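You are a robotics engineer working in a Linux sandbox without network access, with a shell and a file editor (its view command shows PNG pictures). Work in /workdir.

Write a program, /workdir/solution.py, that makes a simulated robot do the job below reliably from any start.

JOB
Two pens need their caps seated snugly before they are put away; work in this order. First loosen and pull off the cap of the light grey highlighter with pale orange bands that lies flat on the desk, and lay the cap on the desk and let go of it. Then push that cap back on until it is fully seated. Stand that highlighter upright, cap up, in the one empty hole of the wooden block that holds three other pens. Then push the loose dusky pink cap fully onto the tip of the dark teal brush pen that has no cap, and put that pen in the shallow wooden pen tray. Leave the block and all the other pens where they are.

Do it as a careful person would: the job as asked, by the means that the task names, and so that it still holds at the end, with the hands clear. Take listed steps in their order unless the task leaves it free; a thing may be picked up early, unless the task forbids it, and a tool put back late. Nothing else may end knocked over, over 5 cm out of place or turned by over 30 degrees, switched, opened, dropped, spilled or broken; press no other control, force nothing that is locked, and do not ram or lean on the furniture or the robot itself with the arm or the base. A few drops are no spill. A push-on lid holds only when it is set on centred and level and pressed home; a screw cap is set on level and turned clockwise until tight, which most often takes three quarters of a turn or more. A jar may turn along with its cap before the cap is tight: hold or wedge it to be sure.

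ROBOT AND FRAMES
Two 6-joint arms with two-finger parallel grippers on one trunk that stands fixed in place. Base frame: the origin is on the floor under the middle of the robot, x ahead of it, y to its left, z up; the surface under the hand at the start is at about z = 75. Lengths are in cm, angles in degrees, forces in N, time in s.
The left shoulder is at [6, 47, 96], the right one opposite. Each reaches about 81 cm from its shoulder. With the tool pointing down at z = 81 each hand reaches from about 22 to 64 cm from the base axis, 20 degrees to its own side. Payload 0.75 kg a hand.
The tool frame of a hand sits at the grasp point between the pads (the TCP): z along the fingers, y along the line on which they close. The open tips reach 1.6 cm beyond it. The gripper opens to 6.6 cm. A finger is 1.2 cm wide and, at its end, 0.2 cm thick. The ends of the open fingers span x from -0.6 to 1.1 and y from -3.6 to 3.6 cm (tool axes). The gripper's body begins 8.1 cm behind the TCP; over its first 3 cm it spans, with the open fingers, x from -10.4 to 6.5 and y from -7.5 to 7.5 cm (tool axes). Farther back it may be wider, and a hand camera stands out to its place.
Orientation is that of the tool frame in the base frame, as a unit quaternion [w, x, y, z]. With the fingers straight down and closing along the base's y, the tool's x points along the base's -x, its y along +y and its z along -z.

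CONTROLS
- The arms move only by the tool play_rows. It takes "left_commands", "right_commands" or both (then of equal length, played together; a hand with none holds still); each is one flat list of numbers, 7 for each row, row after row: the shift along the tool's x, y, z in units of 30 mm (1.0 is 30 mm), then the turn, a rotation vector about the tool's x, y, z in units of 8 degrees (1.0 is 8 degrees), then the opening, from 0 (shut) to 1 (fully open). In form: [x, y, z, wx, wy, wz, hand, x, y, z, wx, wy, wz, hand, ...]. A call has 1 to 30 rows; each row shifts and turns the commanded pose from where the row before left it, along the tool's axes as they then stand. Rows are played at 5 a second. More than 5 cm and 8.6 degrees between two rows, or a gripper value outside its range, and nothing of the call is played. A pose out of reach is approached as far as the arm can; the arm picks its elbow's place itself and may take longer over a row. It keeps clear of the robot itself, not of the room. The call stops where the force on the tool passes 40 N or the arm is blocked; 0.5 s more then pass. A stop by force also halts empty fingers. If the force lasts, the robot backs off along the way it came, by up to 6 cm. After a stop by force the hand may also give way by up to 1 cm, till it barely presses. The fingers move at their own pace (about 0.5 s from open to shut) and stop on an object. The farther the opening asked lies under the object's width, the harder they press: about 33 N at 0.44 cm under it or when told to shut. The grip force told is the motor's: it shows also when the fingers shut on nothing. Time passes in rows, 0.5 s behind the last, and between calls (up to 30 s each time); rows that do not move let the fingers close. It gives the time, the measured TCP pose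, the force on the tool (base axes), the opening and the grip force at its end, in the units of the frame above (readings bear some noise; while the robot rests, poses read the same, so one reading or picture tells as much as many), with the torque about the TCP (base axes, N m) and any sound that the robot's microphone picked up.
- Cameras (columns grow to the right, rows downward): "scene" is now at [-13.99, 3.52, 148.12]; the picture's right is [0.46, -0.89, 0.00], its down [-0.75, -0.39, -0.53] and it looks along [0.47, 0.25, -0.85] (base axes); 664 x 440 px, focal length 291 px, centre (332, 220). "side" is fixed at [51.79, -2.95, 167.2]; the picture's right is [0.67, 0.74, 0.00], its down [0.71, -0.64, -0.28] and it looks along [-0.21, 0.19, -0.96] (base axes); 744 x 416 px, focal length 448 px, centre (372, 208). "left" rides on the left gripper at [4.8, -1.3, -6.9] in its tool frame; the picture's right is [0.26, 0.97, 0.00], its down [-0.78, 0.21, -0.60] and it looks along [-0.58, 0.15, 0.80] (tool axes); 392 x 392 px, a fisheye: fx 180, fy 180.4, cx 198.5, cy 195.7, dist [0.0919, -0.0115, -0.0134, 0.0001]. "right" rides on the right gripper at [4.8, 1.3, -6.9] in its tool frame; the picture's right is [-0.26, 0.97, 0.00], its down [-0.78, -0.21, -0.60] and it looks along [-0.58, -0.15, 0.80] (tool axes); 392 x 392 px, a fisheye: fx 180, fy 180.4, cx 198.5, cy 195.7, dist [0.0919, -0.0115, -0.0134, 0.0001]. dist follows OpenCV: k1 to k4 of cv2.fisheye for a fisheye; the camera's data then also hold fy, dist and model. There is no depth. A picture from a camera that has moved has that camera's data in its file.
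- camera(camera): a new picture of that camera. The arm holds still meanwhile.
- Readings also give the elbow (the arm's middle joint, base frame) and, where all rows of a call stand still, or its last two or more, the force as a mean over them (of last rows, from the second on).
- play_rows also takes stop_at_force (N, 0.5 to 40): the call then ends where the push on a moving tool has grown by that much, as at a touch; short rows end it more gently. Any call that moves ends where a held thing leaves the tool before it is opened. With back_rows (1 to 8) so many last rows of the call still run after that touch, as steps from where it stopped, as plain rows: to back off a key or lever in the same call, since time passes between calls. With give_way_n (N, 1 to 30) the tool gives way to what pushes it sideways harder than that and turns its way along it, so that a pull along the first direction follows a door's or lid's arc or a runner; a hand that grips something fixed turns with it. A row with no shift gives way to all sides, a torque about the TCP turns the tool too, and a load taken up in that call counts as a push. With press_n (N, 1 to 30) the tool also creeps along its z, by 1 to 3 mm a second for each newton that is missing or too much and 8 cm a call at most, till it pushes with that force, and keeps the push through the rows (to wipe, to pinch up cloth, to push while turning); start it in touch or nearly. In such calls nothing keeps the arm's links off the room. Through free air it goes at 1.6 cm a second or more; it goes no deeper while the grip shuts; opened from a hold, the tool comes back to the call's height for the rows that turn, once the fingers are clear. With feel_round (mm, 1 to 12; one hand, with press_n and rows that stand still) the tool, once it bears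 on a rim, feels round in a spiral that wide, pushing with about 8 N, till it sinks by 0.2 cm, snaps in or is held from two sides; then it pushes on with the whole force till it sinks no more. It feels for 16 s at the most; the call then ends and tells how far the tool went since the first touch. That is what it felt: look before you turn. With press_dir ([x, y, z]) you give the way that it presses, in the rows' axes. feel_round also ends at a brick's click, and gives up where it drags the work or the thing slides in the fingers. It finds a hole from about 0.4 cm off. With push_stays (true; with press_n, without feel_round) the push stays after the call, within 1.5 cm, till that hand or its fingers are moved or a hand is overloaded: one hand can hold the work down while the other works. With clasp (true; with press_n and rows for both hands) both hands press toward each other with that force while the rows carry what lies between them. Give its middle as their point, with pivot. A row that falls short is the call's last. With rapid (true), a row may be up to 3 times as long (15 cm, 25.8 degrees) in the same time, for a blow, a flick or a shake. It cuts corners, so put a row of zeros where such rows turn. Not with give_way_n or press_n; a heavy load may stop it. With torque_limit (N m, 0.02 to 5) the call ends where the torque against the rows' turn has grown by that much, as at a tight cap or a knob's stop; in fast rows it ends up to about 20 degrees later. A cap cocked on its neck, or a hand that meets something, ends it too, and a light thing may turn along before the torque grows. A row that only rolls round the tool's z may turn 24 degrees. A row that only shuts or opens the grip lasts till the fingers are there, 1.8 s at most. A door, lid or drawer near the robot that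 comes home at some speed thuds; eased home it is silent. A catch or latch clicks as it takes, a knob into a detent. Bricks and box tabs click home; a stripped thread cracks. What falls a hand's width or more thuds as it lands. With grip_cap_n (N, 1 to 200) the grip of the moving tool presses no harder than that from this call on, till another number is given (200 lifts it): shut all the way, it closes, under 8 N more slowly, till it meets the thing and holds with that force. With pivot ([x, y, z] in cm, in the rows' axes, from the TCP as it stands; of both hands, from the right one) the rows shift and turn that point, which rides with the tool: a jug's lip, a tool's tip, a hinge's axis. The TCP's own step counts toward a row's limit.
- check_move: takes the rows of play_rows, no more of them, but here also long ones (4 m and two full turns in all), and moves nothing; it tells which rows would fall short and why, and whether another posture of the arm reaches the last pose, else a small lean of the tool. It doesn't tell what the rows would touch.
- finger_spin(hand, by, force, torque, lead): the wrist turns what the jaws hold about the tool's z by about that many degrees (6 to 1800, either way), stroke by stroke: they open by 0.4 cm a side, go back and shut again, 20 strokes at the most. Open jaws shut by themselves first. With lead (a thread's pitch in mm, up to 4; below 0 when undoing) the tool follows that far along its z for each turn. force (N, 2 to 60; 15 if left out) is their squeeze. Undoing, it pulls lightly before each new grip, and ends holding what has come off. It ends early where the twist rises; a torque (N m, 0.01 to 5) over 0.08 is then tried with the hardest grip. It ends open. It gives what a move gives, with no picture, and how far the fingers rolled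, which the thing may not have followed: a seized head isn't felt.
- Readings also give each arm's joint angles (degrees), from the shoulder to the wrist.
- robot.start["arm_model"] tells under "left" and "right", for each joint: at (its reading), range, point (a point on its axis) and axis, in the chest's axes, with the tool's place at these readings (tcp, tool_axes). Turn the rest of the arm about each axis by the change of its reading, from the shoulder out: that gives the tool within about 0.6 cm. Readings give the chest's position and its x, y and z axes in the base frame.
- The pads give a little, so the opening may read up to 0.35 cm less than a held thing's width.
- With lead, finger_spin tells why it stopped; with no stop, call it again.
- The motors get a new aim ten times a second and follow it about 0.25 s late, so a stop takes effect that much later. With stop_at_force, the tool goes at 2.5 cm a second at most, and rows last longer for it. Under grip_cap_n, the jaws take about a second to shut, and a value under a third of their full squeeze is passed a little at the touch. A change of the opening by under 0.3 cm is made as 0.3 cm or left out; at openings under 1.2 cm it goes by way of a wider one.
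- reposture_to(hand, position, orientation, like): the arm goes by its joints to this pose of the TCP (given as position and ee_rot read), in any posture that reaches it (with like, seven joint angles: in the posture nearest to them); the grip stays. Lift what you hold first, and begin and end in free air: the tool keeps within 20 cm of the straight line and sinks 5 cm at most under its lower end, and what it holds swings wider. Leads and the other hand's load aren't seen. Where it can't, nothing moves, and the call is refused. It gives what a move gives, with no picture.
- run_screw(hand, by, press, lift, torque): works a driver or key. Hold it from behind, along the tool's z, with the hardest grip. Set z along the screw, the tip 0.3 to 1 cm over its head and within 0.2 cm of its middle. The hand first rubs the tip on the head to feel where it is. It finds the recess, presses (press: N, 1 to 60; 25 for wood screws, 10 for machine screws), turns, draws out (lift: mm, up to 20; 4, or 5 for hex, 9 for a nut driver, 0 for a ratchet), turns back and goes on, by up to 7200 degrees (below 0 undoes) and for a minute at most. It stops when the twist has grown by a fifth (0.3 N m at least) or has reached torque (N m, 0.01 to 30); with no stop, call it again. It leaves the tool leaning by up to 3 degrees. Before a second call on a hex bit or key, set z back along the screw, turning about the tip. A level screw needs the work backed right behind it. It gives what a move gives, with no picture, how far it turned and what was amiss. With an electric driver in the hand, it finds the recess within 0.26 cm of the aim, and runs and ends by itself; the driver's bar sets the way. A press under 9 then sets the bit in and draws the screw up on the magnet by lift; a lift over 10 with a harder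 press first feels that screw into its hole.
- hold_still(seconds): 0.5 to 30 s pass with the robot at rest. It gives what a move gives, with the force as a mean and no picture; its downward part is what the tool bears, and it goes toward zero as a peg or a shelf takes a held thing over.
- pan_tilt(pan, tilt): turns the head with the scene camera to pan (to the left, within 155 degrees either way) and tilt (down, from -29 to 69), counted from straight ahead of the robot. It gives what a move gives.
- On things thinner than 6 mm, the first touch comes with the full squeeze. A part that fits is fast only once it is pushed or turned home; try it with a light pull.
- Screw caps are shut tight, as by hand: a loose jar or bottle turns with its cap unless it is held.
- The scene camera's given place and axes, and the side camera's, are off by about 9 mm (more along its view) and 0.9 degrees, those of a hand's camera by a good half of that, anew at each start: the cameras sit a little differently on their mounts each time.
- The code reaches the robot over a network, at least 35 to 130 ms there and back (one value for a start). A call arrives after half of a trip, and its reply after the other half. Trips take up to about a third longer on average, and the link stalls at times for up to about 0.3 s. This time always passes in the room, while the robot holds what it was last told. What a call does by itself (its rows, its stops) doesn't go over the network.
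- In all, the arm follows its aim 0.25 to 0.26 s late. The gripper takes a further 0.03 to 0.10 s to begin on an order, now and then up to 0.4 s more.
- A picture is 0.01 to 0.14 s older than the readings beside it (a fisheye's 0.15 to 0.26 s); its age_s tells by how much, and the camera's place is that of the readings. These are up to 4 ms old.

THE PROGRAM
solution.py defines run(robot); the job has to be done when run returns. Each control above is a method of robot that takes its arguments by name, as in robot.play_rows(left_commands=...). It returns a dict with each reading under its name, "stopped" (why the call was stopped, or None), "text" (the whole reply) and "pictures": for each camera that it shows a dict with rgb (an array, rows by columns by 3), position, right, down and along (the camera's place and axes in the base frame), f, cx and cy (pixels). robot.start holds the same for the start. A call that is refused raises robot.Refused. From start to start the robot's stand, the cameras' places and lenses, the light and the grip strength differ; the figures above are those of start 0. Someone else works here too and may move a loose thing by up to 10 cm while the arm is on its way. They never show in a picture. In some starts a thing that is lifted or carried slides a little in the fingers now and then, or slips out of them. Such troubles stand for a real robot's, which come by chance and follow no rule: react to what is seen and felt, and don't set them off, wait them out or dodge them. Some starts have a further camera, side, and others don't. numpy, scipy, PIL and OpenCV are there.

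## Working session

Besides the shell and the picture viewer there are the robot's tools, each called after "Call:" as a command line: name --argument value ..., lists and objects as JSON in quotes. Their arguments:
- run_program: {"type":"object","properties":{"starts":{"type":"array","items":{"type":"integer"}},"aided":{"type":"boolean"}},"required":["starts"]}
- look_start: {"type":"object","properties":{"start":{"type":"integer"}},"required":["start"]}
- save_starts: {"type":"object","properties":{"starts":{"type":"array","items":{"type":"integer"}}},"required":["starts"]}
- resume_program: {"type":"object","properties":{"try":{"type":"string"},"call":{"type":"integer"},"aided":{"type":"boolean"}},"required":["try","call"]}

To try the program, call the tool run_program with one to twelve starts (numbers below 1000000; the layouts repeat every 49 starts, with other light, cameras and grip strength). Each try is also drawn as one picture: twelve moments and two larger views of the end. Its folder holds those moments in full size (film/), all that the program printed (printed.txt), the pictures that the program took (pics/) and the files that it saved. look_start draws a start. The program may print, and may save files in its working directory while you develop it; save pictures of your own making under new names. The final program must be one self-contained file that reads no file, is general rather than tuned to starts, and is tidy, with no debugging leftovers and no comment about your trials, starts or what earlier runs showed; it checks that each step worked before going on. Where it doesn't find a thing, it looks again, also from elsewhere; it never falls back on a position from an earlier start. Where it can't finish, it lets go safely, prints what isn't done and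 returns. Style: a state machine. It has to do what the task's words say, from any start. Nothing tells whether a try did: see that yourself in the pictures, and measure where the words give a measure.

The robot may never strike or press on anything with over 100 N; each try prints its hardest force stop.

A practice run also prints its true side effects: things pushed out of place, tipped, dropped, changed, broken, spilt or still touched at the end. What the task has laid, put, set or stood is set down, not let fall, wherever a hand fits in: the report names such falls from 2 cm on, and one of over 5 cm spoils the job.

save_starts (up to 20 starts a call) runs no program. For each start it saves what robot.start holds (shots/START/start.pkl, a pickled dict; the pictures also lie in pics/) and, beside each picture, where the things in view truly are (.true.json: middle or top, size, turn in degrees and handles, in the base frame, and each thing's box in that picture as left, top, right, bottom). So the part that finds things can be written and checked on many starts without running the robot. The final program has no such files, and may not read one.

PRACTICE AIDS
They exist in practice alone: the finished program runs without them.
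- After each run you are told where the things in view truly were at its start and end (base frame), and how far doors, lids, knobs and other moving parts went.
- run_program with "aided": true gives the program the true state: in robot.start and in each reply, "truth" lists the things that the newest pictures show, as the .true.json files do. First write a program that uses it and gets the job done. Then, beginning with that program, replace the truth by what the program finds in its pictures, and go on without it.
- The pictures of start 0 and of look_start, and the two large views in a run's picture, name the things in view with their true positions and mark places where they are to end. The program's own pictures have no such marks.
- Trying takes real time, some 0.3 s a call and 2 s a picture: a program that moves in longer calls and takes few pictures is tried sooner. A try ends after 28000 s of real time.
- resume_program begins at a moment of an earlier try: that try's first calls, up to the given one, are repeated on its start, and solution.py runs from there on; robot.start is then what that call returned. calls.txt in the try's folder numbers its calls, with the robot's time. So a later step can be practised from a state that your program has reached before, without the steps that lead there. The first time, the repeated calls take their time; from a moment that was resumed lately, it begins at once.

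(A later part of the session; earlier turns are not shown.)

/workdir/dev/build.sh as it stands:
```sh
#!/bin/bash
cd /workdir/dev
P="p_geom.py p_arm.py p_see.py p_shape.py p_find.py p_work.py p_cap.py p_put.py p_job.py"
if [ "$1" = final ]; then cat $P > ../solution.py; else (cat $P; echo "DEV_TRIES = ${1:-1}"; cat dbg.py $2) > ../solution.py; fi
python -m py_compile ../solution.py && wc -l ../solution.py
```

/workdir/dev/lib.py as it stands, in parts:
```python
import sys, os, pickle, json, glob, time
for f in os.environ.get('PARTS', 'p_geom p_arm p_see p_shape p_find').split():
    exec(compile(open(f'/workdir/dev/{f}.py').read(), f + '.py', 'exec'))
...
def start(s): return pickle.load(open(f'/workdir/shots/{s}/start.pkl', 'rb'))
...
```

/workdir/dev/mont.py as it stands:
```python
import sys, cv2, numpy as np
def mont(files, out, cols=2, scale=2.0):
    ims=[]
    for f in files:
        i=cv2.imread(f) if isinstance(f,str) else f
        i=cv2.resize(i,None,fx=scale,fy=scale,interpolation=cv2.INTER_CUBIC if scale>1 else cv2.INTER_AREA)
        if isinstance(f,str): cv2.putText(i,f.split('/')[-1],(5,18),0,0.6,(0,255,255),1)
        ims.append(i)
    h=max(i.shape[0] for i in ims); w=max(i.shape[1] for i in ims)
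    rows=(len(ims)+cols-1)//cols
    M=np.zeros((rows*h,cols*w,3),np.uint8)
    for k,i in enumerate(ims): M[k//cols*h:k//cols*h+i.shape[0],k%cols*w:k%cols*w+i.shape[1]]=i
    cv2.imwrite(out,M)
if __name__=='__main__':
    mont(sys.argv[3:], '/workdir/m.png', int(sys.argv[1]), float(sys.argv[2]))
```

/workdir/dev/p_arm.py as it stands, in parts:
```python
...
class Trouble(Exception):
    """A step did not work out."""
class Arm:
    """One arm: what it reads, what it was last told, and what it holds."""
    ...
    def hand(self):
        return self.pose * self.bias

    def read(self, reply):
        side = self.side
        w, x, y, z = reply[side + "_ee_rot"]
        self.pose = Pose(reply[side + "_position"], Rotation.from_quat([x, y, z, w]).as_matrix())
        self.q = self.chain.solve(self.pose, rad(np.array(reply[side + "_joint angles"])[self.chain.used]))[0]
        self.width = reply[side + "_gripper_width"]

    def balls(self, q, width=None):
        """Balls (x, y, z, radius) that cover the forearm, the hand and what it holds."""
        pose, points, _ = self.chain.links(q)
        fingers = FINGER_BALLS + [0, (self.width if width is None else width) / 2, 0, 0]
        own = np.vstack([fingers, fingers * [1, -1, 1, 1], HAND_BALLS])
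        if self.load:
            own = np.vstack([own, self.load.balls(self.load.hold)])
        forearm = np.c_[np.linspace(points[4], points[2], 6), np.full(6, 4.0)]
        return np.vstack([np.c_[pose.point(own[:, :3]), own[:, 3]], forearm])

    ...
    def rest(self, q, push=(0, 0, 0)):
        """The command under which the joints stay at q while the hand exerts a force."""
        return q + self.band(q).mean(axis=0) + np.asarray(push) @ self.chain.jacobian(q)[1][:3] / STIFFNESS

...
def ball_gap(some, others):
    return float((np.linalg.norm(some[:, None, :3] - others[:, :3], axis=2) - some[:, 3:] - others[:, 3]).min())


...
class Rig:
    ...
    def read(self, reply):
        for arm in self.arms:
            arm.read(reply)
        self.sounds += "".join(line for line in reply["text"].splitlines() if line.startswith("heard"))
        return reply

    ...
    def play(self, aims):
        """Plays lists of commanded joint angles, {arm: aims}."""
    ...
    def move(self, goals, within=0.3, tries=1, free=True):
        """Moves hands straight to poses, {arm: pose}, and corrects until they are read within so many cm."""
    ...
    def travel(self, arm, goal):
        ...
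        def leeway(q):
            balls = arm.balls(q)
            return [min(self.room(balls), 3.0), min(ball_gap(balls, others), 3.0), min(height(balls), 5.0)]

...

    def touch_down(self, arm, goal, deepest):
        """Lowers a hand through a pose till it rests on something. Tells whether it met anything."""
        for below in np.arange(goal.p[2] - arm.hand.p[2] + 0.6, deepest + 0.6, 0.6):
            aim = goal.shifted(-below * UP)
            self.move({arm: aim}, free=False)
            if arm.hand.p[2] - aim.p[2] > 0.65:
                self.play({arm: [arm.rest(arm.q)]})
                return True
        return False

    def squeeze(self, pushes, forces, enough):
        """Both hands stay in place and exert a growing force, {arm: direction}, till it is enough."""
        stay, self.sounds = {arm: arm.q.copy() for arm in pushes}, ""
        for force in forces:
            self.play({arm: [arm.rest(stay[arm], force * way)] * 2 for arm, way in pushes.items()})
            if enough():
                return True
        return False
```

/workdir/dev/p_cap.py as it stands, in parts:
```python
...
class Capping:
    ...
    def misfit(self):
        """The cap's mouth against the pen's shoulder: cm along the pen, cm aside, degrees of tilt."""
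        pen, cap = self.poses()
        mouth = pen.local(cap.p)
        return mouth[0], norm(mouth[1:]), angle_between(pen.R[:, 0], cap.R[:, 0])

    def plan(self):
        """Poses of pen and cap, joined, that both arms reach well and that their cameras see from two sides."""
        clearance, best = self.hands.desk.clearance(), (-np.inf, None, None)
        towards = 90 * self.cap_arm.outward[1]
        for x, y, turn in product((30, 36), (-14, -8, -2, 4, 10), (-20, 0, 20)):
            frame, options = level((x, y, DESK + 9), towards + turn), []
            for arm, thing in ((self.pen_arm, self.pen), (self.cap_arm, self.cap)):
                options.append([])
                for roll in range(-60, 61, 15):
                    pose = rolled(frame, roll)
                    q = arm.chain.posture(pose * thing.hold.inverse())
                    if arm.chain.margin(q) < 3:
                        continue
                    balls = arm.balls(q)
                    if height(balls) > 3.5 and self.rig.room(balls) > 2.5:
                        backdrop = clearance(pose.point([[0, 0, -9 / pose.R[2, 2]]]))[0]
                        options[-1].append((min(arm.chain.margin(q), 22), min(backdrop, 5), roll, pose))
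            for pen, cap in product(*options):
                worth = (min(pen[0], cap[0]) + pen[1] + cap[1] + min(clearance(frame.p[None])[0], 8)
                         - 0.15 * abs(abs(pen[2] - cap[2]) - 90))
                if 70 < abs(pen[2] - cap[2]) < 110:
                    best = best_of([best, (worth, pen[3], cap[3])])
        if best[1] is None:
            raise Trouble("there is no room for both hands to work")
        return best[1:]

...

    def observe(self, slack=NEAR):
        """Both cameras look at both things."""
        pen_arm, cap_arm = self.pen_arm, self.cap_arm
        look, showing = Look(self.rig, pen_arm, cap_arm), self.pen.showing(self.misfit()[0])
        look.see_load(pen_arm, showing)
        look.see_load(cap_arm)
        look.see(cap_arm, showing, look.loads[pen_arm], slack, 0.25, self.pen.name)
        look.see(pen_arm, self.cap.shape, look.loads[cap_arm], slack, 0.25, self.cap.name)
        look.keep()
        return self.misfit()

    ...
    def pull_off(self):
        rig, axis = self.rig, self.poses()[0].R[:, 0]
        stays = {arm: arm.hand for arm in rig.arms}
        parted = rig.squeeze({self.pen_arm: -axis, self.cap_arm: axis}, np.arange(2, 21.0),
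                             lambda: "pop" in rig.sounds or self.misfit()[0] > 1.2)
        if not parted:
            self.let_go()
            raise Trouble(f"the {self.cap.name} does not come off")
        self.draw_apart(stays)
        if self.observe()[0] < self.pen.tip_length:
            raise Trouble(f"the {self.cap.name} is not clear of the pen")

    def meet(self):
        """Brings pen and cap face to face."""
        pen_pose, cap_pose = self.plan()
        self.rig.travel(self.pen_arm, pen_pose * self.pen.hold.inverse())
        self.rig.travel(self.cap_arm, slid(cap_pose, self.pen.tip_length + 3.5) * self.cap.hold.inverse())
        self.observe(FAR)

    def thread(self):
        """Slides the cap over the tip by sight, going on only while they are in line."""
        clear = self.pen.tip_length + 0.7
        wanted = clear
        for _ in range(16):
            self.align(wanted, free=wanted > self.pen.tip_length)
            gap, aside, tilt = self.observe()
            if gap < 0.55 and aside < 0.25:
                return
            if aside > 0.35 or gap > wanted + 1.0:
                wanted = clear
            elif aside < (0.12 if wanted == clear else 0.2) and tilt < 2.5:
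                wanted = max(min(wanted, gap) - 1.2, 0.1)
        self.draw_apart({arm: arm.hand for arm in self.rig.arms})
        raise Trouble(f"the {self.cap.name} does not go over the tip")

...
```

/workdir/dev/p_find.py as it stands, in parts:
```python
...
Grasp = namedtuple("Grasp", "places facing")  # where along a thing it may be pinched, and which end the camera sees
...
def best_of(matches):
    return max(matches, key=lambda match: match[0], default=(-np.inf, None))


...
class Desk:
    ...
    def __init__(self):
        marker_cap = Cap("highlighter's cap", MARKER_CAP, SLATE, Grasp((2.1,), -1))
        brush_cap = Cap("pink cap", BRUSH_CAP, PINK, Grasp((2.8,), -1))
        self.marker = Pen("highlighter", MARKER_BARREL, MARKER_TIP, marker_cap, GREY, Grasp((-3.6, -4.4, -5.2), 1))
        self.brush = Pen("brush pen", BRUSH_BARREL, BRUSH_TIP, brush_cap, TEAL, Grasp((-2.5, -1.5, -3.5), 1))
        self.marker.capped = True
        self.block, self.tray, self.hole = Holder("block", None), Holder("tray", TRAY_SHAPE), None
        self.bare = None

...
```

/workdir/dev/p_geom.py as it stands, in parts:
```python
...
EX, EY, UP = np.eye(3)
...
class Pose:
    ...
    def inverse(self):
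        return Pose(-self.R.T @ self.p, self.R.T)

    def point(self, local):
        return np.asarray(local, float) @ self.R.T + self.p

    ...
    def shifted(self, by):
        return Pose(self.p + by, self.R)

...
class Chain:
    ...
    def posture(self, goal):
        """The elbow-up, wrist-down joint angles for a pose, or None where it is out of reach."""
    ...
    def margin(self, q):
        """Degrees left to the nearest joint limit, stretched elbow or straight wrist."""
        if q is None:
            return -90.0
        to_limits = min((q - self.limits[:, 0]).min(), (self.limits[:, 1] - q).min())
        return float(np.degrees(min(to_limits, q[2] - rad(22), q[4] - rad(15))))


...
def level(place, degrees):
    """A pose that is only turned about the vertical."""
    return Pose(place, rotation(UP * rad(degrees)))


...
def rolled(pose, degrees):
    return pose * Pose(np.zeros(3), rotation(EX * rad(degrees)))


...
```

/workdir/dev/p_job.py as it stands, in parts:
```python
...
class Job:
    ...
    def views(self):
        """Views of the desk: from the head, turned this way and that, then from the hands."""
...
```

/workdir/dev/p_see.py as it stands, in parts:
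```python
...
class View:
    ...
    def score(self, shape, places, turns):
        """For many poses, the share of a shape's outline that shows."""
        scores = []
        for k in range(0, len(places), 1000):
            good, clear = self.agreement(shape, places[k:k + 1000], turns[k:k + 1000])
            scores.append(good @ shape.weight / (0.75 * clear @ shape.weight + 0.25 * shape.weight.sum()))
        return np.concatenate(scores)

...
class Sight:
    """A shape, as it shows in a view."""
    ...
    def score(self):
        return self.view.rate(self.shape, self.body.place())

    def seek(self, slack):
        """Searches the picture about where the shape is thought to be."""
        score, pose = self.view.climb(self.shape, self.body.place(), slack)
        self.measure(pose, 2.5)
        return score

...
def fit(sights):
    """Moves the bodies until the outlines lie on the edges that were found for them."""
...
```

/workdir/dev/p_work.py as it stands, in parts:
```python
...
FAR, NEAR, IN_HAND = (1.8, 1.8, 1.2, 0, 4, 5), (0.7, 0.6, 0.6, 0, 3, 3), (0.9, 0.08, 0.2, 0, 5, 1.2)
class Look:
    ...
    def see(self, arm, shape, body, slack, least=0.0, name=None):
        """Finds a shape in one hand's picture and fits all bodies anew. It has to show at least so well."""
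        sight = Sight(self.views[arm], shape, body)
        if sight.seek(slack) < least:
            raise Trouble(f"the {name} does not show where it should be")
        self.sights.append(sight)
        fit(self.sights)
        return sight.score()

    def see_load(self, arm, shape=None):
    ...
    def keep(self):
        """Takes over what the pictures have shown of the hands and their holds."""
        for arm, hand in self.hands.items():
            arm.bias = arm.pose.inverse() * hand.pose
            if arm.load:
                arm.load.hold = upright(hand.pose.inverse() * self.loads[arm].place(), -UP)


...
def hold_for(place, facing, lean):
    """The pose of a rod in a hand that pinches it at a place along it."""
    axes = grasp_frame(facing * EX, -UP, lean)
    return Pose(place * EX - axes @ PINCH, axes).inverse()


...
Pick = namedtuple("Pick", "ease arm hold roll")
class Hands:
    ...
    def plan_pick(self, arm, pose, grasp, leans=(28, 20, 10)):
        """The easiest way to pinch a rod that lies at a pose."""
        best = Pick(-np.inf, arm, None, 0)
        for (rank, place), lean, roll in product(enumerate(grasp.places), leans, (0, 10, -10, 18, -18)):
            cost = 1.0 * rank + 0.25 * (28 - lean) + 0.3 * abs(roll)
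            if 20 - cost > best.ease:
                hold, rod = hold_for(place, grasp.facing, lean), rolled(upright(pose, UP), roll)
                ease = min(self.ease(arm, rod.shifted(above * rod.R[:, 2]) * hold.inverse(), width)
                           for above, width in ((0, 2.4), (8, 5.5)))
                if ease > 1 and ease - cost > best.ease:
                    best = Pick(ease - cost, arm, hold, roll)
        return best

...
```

View /workdir/m.png

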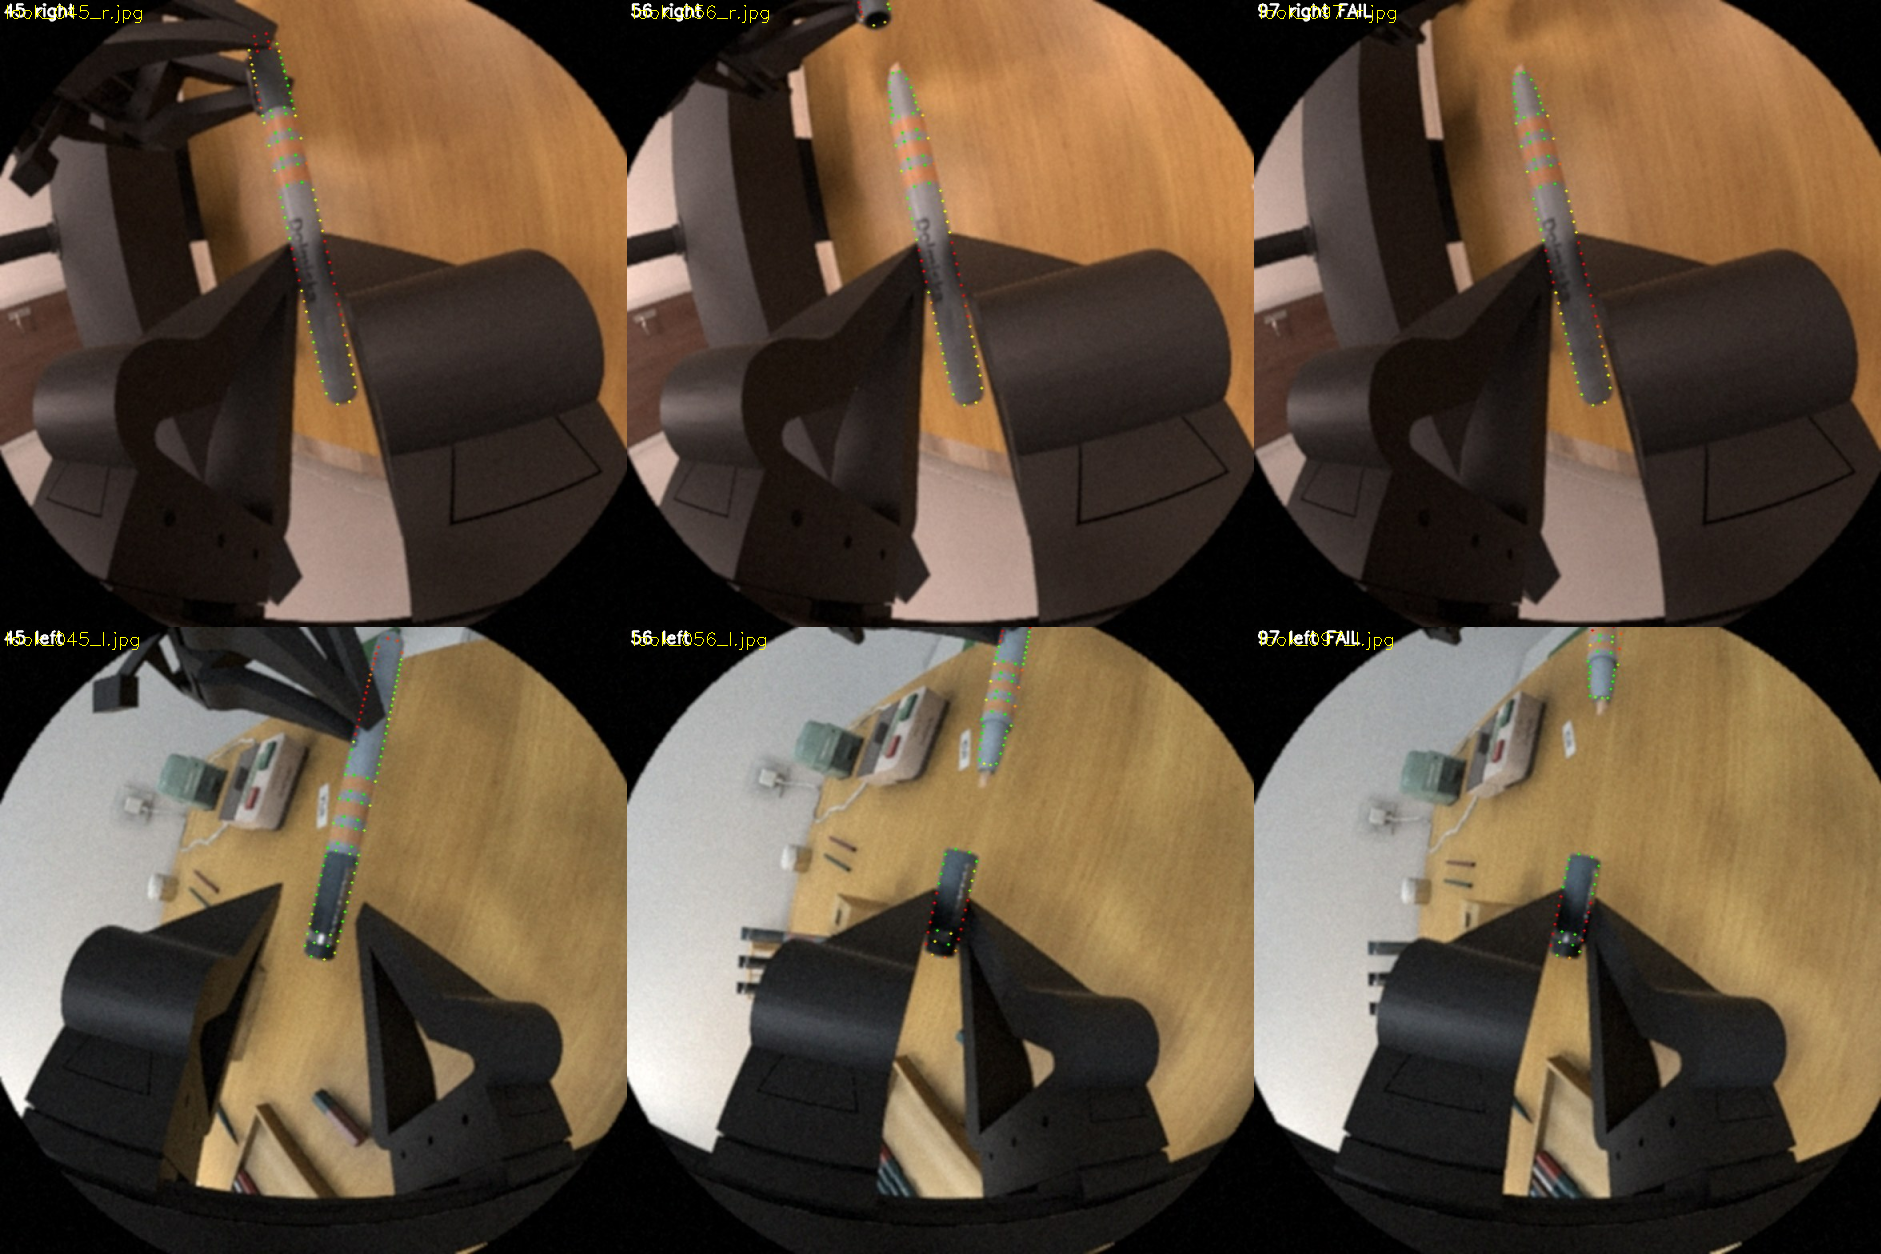

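```bash
cd /workdir/dev; sed -i "s/'p_geom p_arm p_see p_shape p_find'/'p_geom p_arm p_see p_shape p_find p_work p_cap p_put p_job'/" lib.py; cat > an6.py <<'E'
from lib import *
st=start(0)
for side,name,pose,facing,places in (('right','marker s0',level([58,-3,75.55],0),1,(-3.6,-5.2)),('right','marker s-10',level([58,-13,75.55],0),1,(-3.6,)),('left','brush s0',level([48.95,23,75.5],180),1,(-2.5,)),('left','brush s-10',level([48.95,13,75.5],180),1,(-2.5,))):
    a=Arm(st,side); print(name)
    for place in places:
        for lean in (28,20,10):
            o=[]
            for roll in (-10,0,10,18):
                q=a.chain.posture(rolled(pose,roll)*hold_for(place,facing,lean).inverse())
                o.append('   -   ' if q is None else f'{roll}: m{a.chain.margin(q):.0f} {np.degrees(q[1:5]).round()}')
            print(' ',place,lean,*o)
E
python an6.py
```

```text
marker s0
  -3.6 28    -    0: m5 [ 65.  43. -25.  56.] 10: m11 [ 59.  57. -22.  40.] 18: m14 [ 55.  65. -17.  29.]
  -3.6 20    -    0: m-2 [ 72.  27. -16.  68.] 10: m8 [62. 47. -9. 50.] 18: m12 [58. 57. -2. 38.]
  -3.6 10    -       -    10: m-1 [71. 27.  1. 68.] 18: m7 [63. 44.  9. 54.]
  -5.2 28 -10: m-2 [ 72.  30. -30.  70.] 0: m8 [ 62.  49. -27.  53.] 10: m14 [ 56.  62. -24.  38.] 18: m12 [ 53.  69. -19.  27.]
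  -5.2 20    -    0: m4 [ 66.  38. -17.  63.] 10: m11 [ 59.  54. -10.  47.] 18: m15 [55. 63. -3. 36.]
  -5.2 10    -       -    10: m5 [65. 39.  0. 62.] 18: m10 [60. 51.  9. 50.]
marker s-10
  -3.6 28 -10: m17 [ 53.  68. -35.  50.] 0: m21 [ 49.  76. -31.  37.] 10: m10 [ 46.  83. -24.  25.] 18: m0 [ 44.  88. -13.  15.]
  -3.6 20 -10: m14 [ 56.  59. -24.  58.] 0: m19 [ 51.  69. -18.  46.] 10: m19 [48. 76. -8. 34.] 18: m11 [46. 82.  6. 26.]
  -3.6 10 -10: m7 [ 63.  44. -15.  73.] 0: m14 [56. 57. -7. 60.] 10: m18 [52. 66.  3. 48.] 18: m19 [50. 72. 15. 41.]
brush s0
  -2.5 28    -       -    10: m-0 [ 70.  33.  18. 100.] 18: m3 [67. 40. 24. 95.]
  -2.5 20 -10: m-0 [ 70.  31.   1. 101.] 0: m6 [64. 44.  8. 91.] 10: m10 [60. 52. 16. 84.] 18: m12 [58. 56. 23. 81.]
  -2.5 10 -10: m12 [58. 53. -4. 83.] 0: m16 [54. 61.  5. 74.] 10: m19 [51. 67. 14. 68.] 18: m20 [50. 71. 22. 64.]
brush s-10
  -2.5 28    -       -       -       -   
  -2.5 20    -       -       -    18: m-2 [72. 28. 25. 90.]
  -2.5 10    -    0: m-1 [71. 27.  6. 91.] 10: m8 [62. 44. 14. 77.] 18: m11 [59. 53. 22. 70.]
```

```bash
cd /workdir/dev; cat > ed.py <<'E'
import sys
def sub(f, *pairs):
    s = open('/workdir/dev/' + f).read()
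    for a, b in zip(pairs[::2], pairs[1::2]):
        if s.count(a) != 1: print('!!! count', s.count(a), f, a[:70])
        s = s.replace(a, b)
    open('/workdir/dev/' + f, 'w').write(s)
def between(f, a, b, new):
    s = open('/workdir/dev/' + f).read()
    i = s.index(a); j = s.index(b, i + 1) if b else len(s)
    open('/workdir/dev/' + f, 'w').write(s[:i] + new + s[j:])
E
python - <<'E'
from ed import *
sub('p_work.py', "cost = 1.0 * rank + 0.25 * (28 - lean) + 0.3 * abs(roll)", "cost = 2.0 * rank + 0.25 * (28 - lean) + 0.35 * abs(roll)",
 "                if ease > 1 and ease - cost > best.ease:\n                    best = Pick(ease - cost, arm, hold, roll)",
 "                worth = min(ease, 8) + 0.2 * ease + 8 - cost\n                if ease > 1 and worth > best.ease:\n                    best = Pick(worth, arm, hold, roll)",
 '''        """Finds a shape in one hand's picture and fits all bodies anew. It has to show at least so well."""
        sight = Sight(self.views[arm], shape, body)
        if sight.seek(slack) < least:
            raise Trouble(f"the {name} does not show where it should be")
        self.sights.append(sight)
        fit(self.sights)
        return sight.score()
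''','''        """Finds a shape in one hand's picture and fits all bodies anew, if it shows so well. A named one must."""
        sight = Sight(self.views[arm], shape, body)
        if sight.seek(slack) < least:
            if name:
                raise Trouble(f"the {name} does not show where it should be")
            return False
        self.sights.append(sight)
        fit(self.sights)
        return True
''')
sub('p_find.py', "Grasp((-2.5, -1.5, -3.5), 1)", "Grasp((-2.2, -1.6, -3.2), 1)", "Grasp((-3.6, -4.4, -5.2), 1)", "Grasp((-3.5, -4.2, -5.0), 1)")
sub('p_cap.py', "backdrop, 5), roll, pose))", "backdrop, 5), roll, pose, balls))",
 '''                if 70 < abs(pen[2] - cap[2]) < 110:
                    best = best_of([best, (worth, pen[3], cap[3])])''','''                if 70 < abs(pen[2] - cap[2]) < 110 and worth > best[0] and ball_gap(pen[4][:-15], cap[4][:-15]) > 1.2:
                    best = (worth, pen[3], cap[3])''',
 "        look.see(pen_arm, self.cap.shape, look.loads[cap_arm], slack, 0.25, self.cap.name)\n        look.keep()\n        return self.misfit()",
 "        from_both_sides = look.see(pen_arm, self.cap.shape, look.loads[cap_arm], slack, 0.3)\n        look.keep()\n        return *self.misfit(), from_both_sides",
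 "self.pen.tip_length + 3.5) * self.cap.hold", "self.pen.tip_length + 2.8) * self.cap.hold",
 "        self.observe(FAR)\n", "        self.observe(FAR, False)\n",
 "    def observe(self, slack=NEAR):", "    def observe(self, slack=NEAR, close=True):",
 "from_both_sides = look.see(", "from_both_sides = close and look.see(",
 "        if self.observe()[0] < self.pen.tip_length:", "        if self.observe(close=False)[0] < self.pen.tip_length:",
 "gap, aside, tilt = self.observe()", "gap, aside, tilt, from_both_sides = self.observe()",
 "            elif aside < (0.12 if wanted == clear else 0.2) and tilt < 2.5:", "            elif tilt < 2.5 and (aside < 0.12 and from_both_sides if wanted == clear else aside < 0.2):")
between('p_arm.py', "    def touch_down(", "    def squeeze(", '''    def touch_down(self, arm, goal, deepest):
        """Lowers a hand through a pose till it rests on something. Tells whether it met anything."""
        for below in np.arange(goal.p[2] - arm.hand.p[2] + 0.8, deepest, 0.45):
            aim, before = goal.shifted(-below * UP), arm.hand.p[2]
            self.move({arm: aim}, free=False)
            if arm.hand.p[2] - aim.p[2] > 0.55 and before - arm.hand.p[2] < 0.2 and below > -2.2:
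                self.play({arm: [arm.rest(arm.q)]})
                return True
        return False

''')
sub('p_arm.py', '''        if self.load:
            own = np.vstack([own, self.load.balls(self.load.hold)])
        forearm = np.c_[np.linspace(points[4], points[2], 6), np.full(6, 4.0)]
        return np.vstack([np.c_[pose.point(own[:, :3]), own[:, 3]], forearm])''','''        if self.load and loaded:
            own = np.vstack([own, self.load.balls(self.load.hold)])
        forearm = np.c_[np.linspace(points[4], points[2], 6), np.full(6, 4.0)]
        return np.vstack([np.c_[pose.point(own[:, :3]), own[:, 3]], forearm])''', "def balls(self, q, width=None):", "def balls(self, q, width=None, loaded=True):")
sub('p_cap.py', "balls = arm.balls(q)\n", "balls = arm.balls(q, 2.0, loaded=False)\n", "ball_gap(pen[4][:-15], cap[4][:-15])", "ball_gap(pen[4], cap[4])")
E
./build.sh 1
```

```text
1726 ../solution.py
```

Call:
run_program --starts '[0,1]' --aided true

```text
start 0: the program ran to its end; ended at 113 s after 57 calls; force stops 0; side effects: highlighter apricot is still touched; highlighter apricot/cap is still touched; picture: runs/013_start0/film.png
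truly, at the start (base frame, cm): apricot highlighter middle [54.2, -3.0, 75.6], turned -90.0 degrees; marker stand's hole top [52.0, 4.1, 75.4], turned -90.0 degrees; rose brush pen middle [54.1, 23.0, 75.5], turned -90.0 degrees; pen tray top [33.0, 26.0, 75.5], turned -90.0 degrees; blush highlighter cap middle [51.9, 6.7, 87.2], turned 0.0 degrees; sepia fineliner cap middle [51.9, 9.3, 87.2], turned 0.0 degrees; black fineliner cap middle [51.9, 11.9, 87.2], turned 0.0 degrees; rose pen cap middle [35.6, 7.0, 75.6], turned -90.0 degrees; blush highlighter middle [52.0, 6.7, 81.6], turned 0.0 degrees; sepia fineliner middle [52.0, 9.3, 81.6], turned 0.0 degrees; black fineliner middle [52.0, 11.9, 81.6], turned 0.0 degrees; marker stand middle [52.0, 8.0, 77.9], turned -90.0 degrees; misspelt label middle [49.5, -14.0, 75.0], turned -66.0 degrees; eraser middle [25.0, -18.0, 75.6], turned -90.0 degrees; label printer's power key middle [56.6, -13.4, 78.8], slid to -0.0 (shut 0.0, open 0.2); brick brush pen middle [32.5, 24.3, 76.0], turned -90.0 degrees
truly, at the end (base frame, cm): apricot highlighter middle [35.4, -12.3, 83.4], turned 3.0 degrees; marker stand's hole top [52.0, 4.1, 75.4], turned -90.0 degrees; rose brush pen middle [54.1, 23.0, 75.5], turned -90.0 degrees; pen tray top [33.0, 26.0, 75.5], turned -90.0 degrees; apricot highlighter cap middle [34.4, -1.6, 83.0], turned 3.0 degrees; rose pen cap middle [35.6, 7.0, 75.6], turned -90.0 degrees; eraser middle [25.0, -18.0, 75.6], turned -90.0 degrees; misspelt label middle [49.5, -14.0, 75.0], turned -66.0 degrees; blush highlighter middle [52.0, 6.7, 81.6], turned 0.0 degrees; blush highlighter cap middle [51.9, 6.7, 87.2], turned 0.0 degrees; marker stand middle [52.0, 8.0, 77.9], turned -90.0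 degrees; sepia fineliner middle [52.0, 9.3, 81.6], turned 0.0 degrees; label printer's power key middle [56.6, -13.4, 78.8], slid to -0.0 (shut 0.0, open 0.2); sepia fineliner cap middle [51.9, 9.3, 87.2], turned 0.0 degrees; print key middle [56.6, -18.2, 78.8], slid to -0.0 (shut 0.0, open 0.2); black fineliner middle [52.0, 11.9, 81.6], turned 0.0 degrees
truly, parts that move: label printer's power key slides from 0 (shut) to 2 (open) mm: -0 at the start, -0 to -0 on the way, -0 at the end; print key slides from 0 (shut) to 2 (open) mm: -0 at the start, -0 to -0 on the way, -0 at the end; cassette flap turns from 0 (shut) to 110 (open) degrees: -0 at the start, -0 to -0 on the way, -0 at the end
.py", line 1724, in run
    try: job.run()
         ~~~~~~~^^
  File "solution.py", line 1489, in run
    state = getattr(self, state)()
  File "solution.py", line 1678, in g
    r = f(self, *a, **k)
  File "solution.py", line 1554, in uncap
    capping.pull_off()
    ~~~~~~~~~~~~~~~~^^
  File "solution.py", line 1263, in pull_off
    if self.observe(close=False)[0] < self.pen.tip_length:
       ~~~~~~~~~~~~^^^^^^^^^^^^^
  File "solution.py", line 1679, in g
    if after: after(self, r, *a, **k)
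              ~~~~~^^^^^^^^^^^^^^^^^^
TypeError: _obs() got an unexpected keyword argument 'close'

start 1: the program ran to its end; ended at 108 s after 53 calls; force stops 0; side effects: highlighter apricot is still touched; highlighter apricot/cap is still touched; picture: runs/013_start1/film.png
truly, at the start (base frame, cm): apricot highlighter middle [54.2, -13.0, 75.6], turned -90.0 degrees; marker stand's hole top [52.0, -5.9, 75.4], turned -90.0 degrees; rose brush pen middle [54.0, 13.0, 75.5], turned -90.0 degrees; pen tray top [33.0, 16.0, 75.5], turned -90.0 degrees; black fineliner cap middle [51.9, 1.9, 87.2], turned 0.0 degrees; brick brush pen middle [32.5, 14.3, 76.0], turned -90.0 degrees; mist brush pen middle [32.7, 16.3, 76.0], turned -90.0 degrees; cocoa brush pen middle [32.6, 18.4, 76.0], turned -90.0 degrees; sky brush pen middle [32.5, 20.4, 76.0], turned -90.0 degrees; pen tray middle [33.0, 16.0, 75.8], turned -90.0 degrees; sepia fineliner cap middle [51.9, -0.7, 87.2], turned 0.0 degrees; brick pen cap middle [40.0, 14.3, 76.1], turned -90.0 degrees; plum brush pen middle [32.7, 22.5, 76.0], turned -90.0 degrees; mist pen cap middle [40.2, 16.3, 76.1], turned -90.0 degrees; cocoa pen cap middle [40.1, 18.4, 76.1], turned -90.0 degrees; sky pen cap middle [40.0, 20.4, 76.1], turned -90.0 degrees
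truly, at the end (base frame, cm): apricot highlighter middle [36.7, -17.6, 85.2], turned -4.0 degrees; marker stand's hole top [52.0, -5.9, 75.4], turned -90.0 degrees; rose brush pen middle [54.0, 13.0, 75.5], turned -90.0 degrees; pen tray top [33.0, 16.0, 75.5], turned -90.0 degrees; apricot highlighter cap middle [37.2, -7.1, 85.7], turned -3.0 degrees; rose pen cap middle [35.6, -3.0, 75.6], turned -90.0 degrees; blush highlighter cap middle [51.9, -3.3, 87.2], turned 0.0 degrees; sepia fineliner cap middle [51.9, -0.7, 87.2], turned 0.0 degrees; blush highlighter middle [52.0, -3.3, 81.6], turned 0.0 degrees; sepia fineliner middle [52.0, -0.7, 81.6], turned 0.0 degrees; black fineliner cap middle [51.9, 1.9, 87.2], turned 0.0 degrees; misspelt label middle [49.5, -24.0, 75.0], turned -66.0 degrees; marker stand middle [52.0, -2.0, 77.9], turned -90.0 degrees; black fineliner middle [52.0, 1.9, 81.6], turned 0.0 degrees; eraser middle [25.0, -28.0, 75.6], turned -90.0 degrees; label printer's power key middle [56.6, -23.4, 78.8], slid to -0.0 (shut 0.0, open 0.2)
truly, parts that move: print key slides from 0 (shut) to 2 (open) mm: -0 at the start, -0 to -0 on the way, -0 at the end; label printer's power key slides from 0 (shut) to 2 (open) mm: -0 at the start, -0 to -0 on the way, -0 at the end; cassette flap turns from 0 (shut) to 110 (open) degrees: -0 at the start, -0 to -0 on the way, -0 at the end
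.py", line 1724, in run
    try: job.run()
         ~~~~~~~^^
  File "solution.py", line 1489, in run
    state = getattr(self, state)()
  File "solution.py", line 1678, in g
    r = f(self, *a, **k)
  File "solution.py", line 1554, in uncap
    capping.pull_off()
    ~~~~~~~~~~~~~~~~^^
  File "solution.py", line 1263, in pull_off
    if self.observe(close=False)[0] < self.pen.tip_length:
       ~~~~~~~~~~~~^^^^^^^^^^^^^
  File "solution.py", line 1679, in g
    if after: after(self, r, *a, **k)
              ~~~~~^^^^^^^^^^^^^^^^^^
TypeError: _obs() got an unexpected keyword argument 'close'
```

```bash
cd /workdir/runs; for d in 013*; do echo $d; sed -n '/== recap/,$p' $d/log.txt | grep -v ' bias ' | cut -c1-150; done
```

```text
013_start0
013_start1
```

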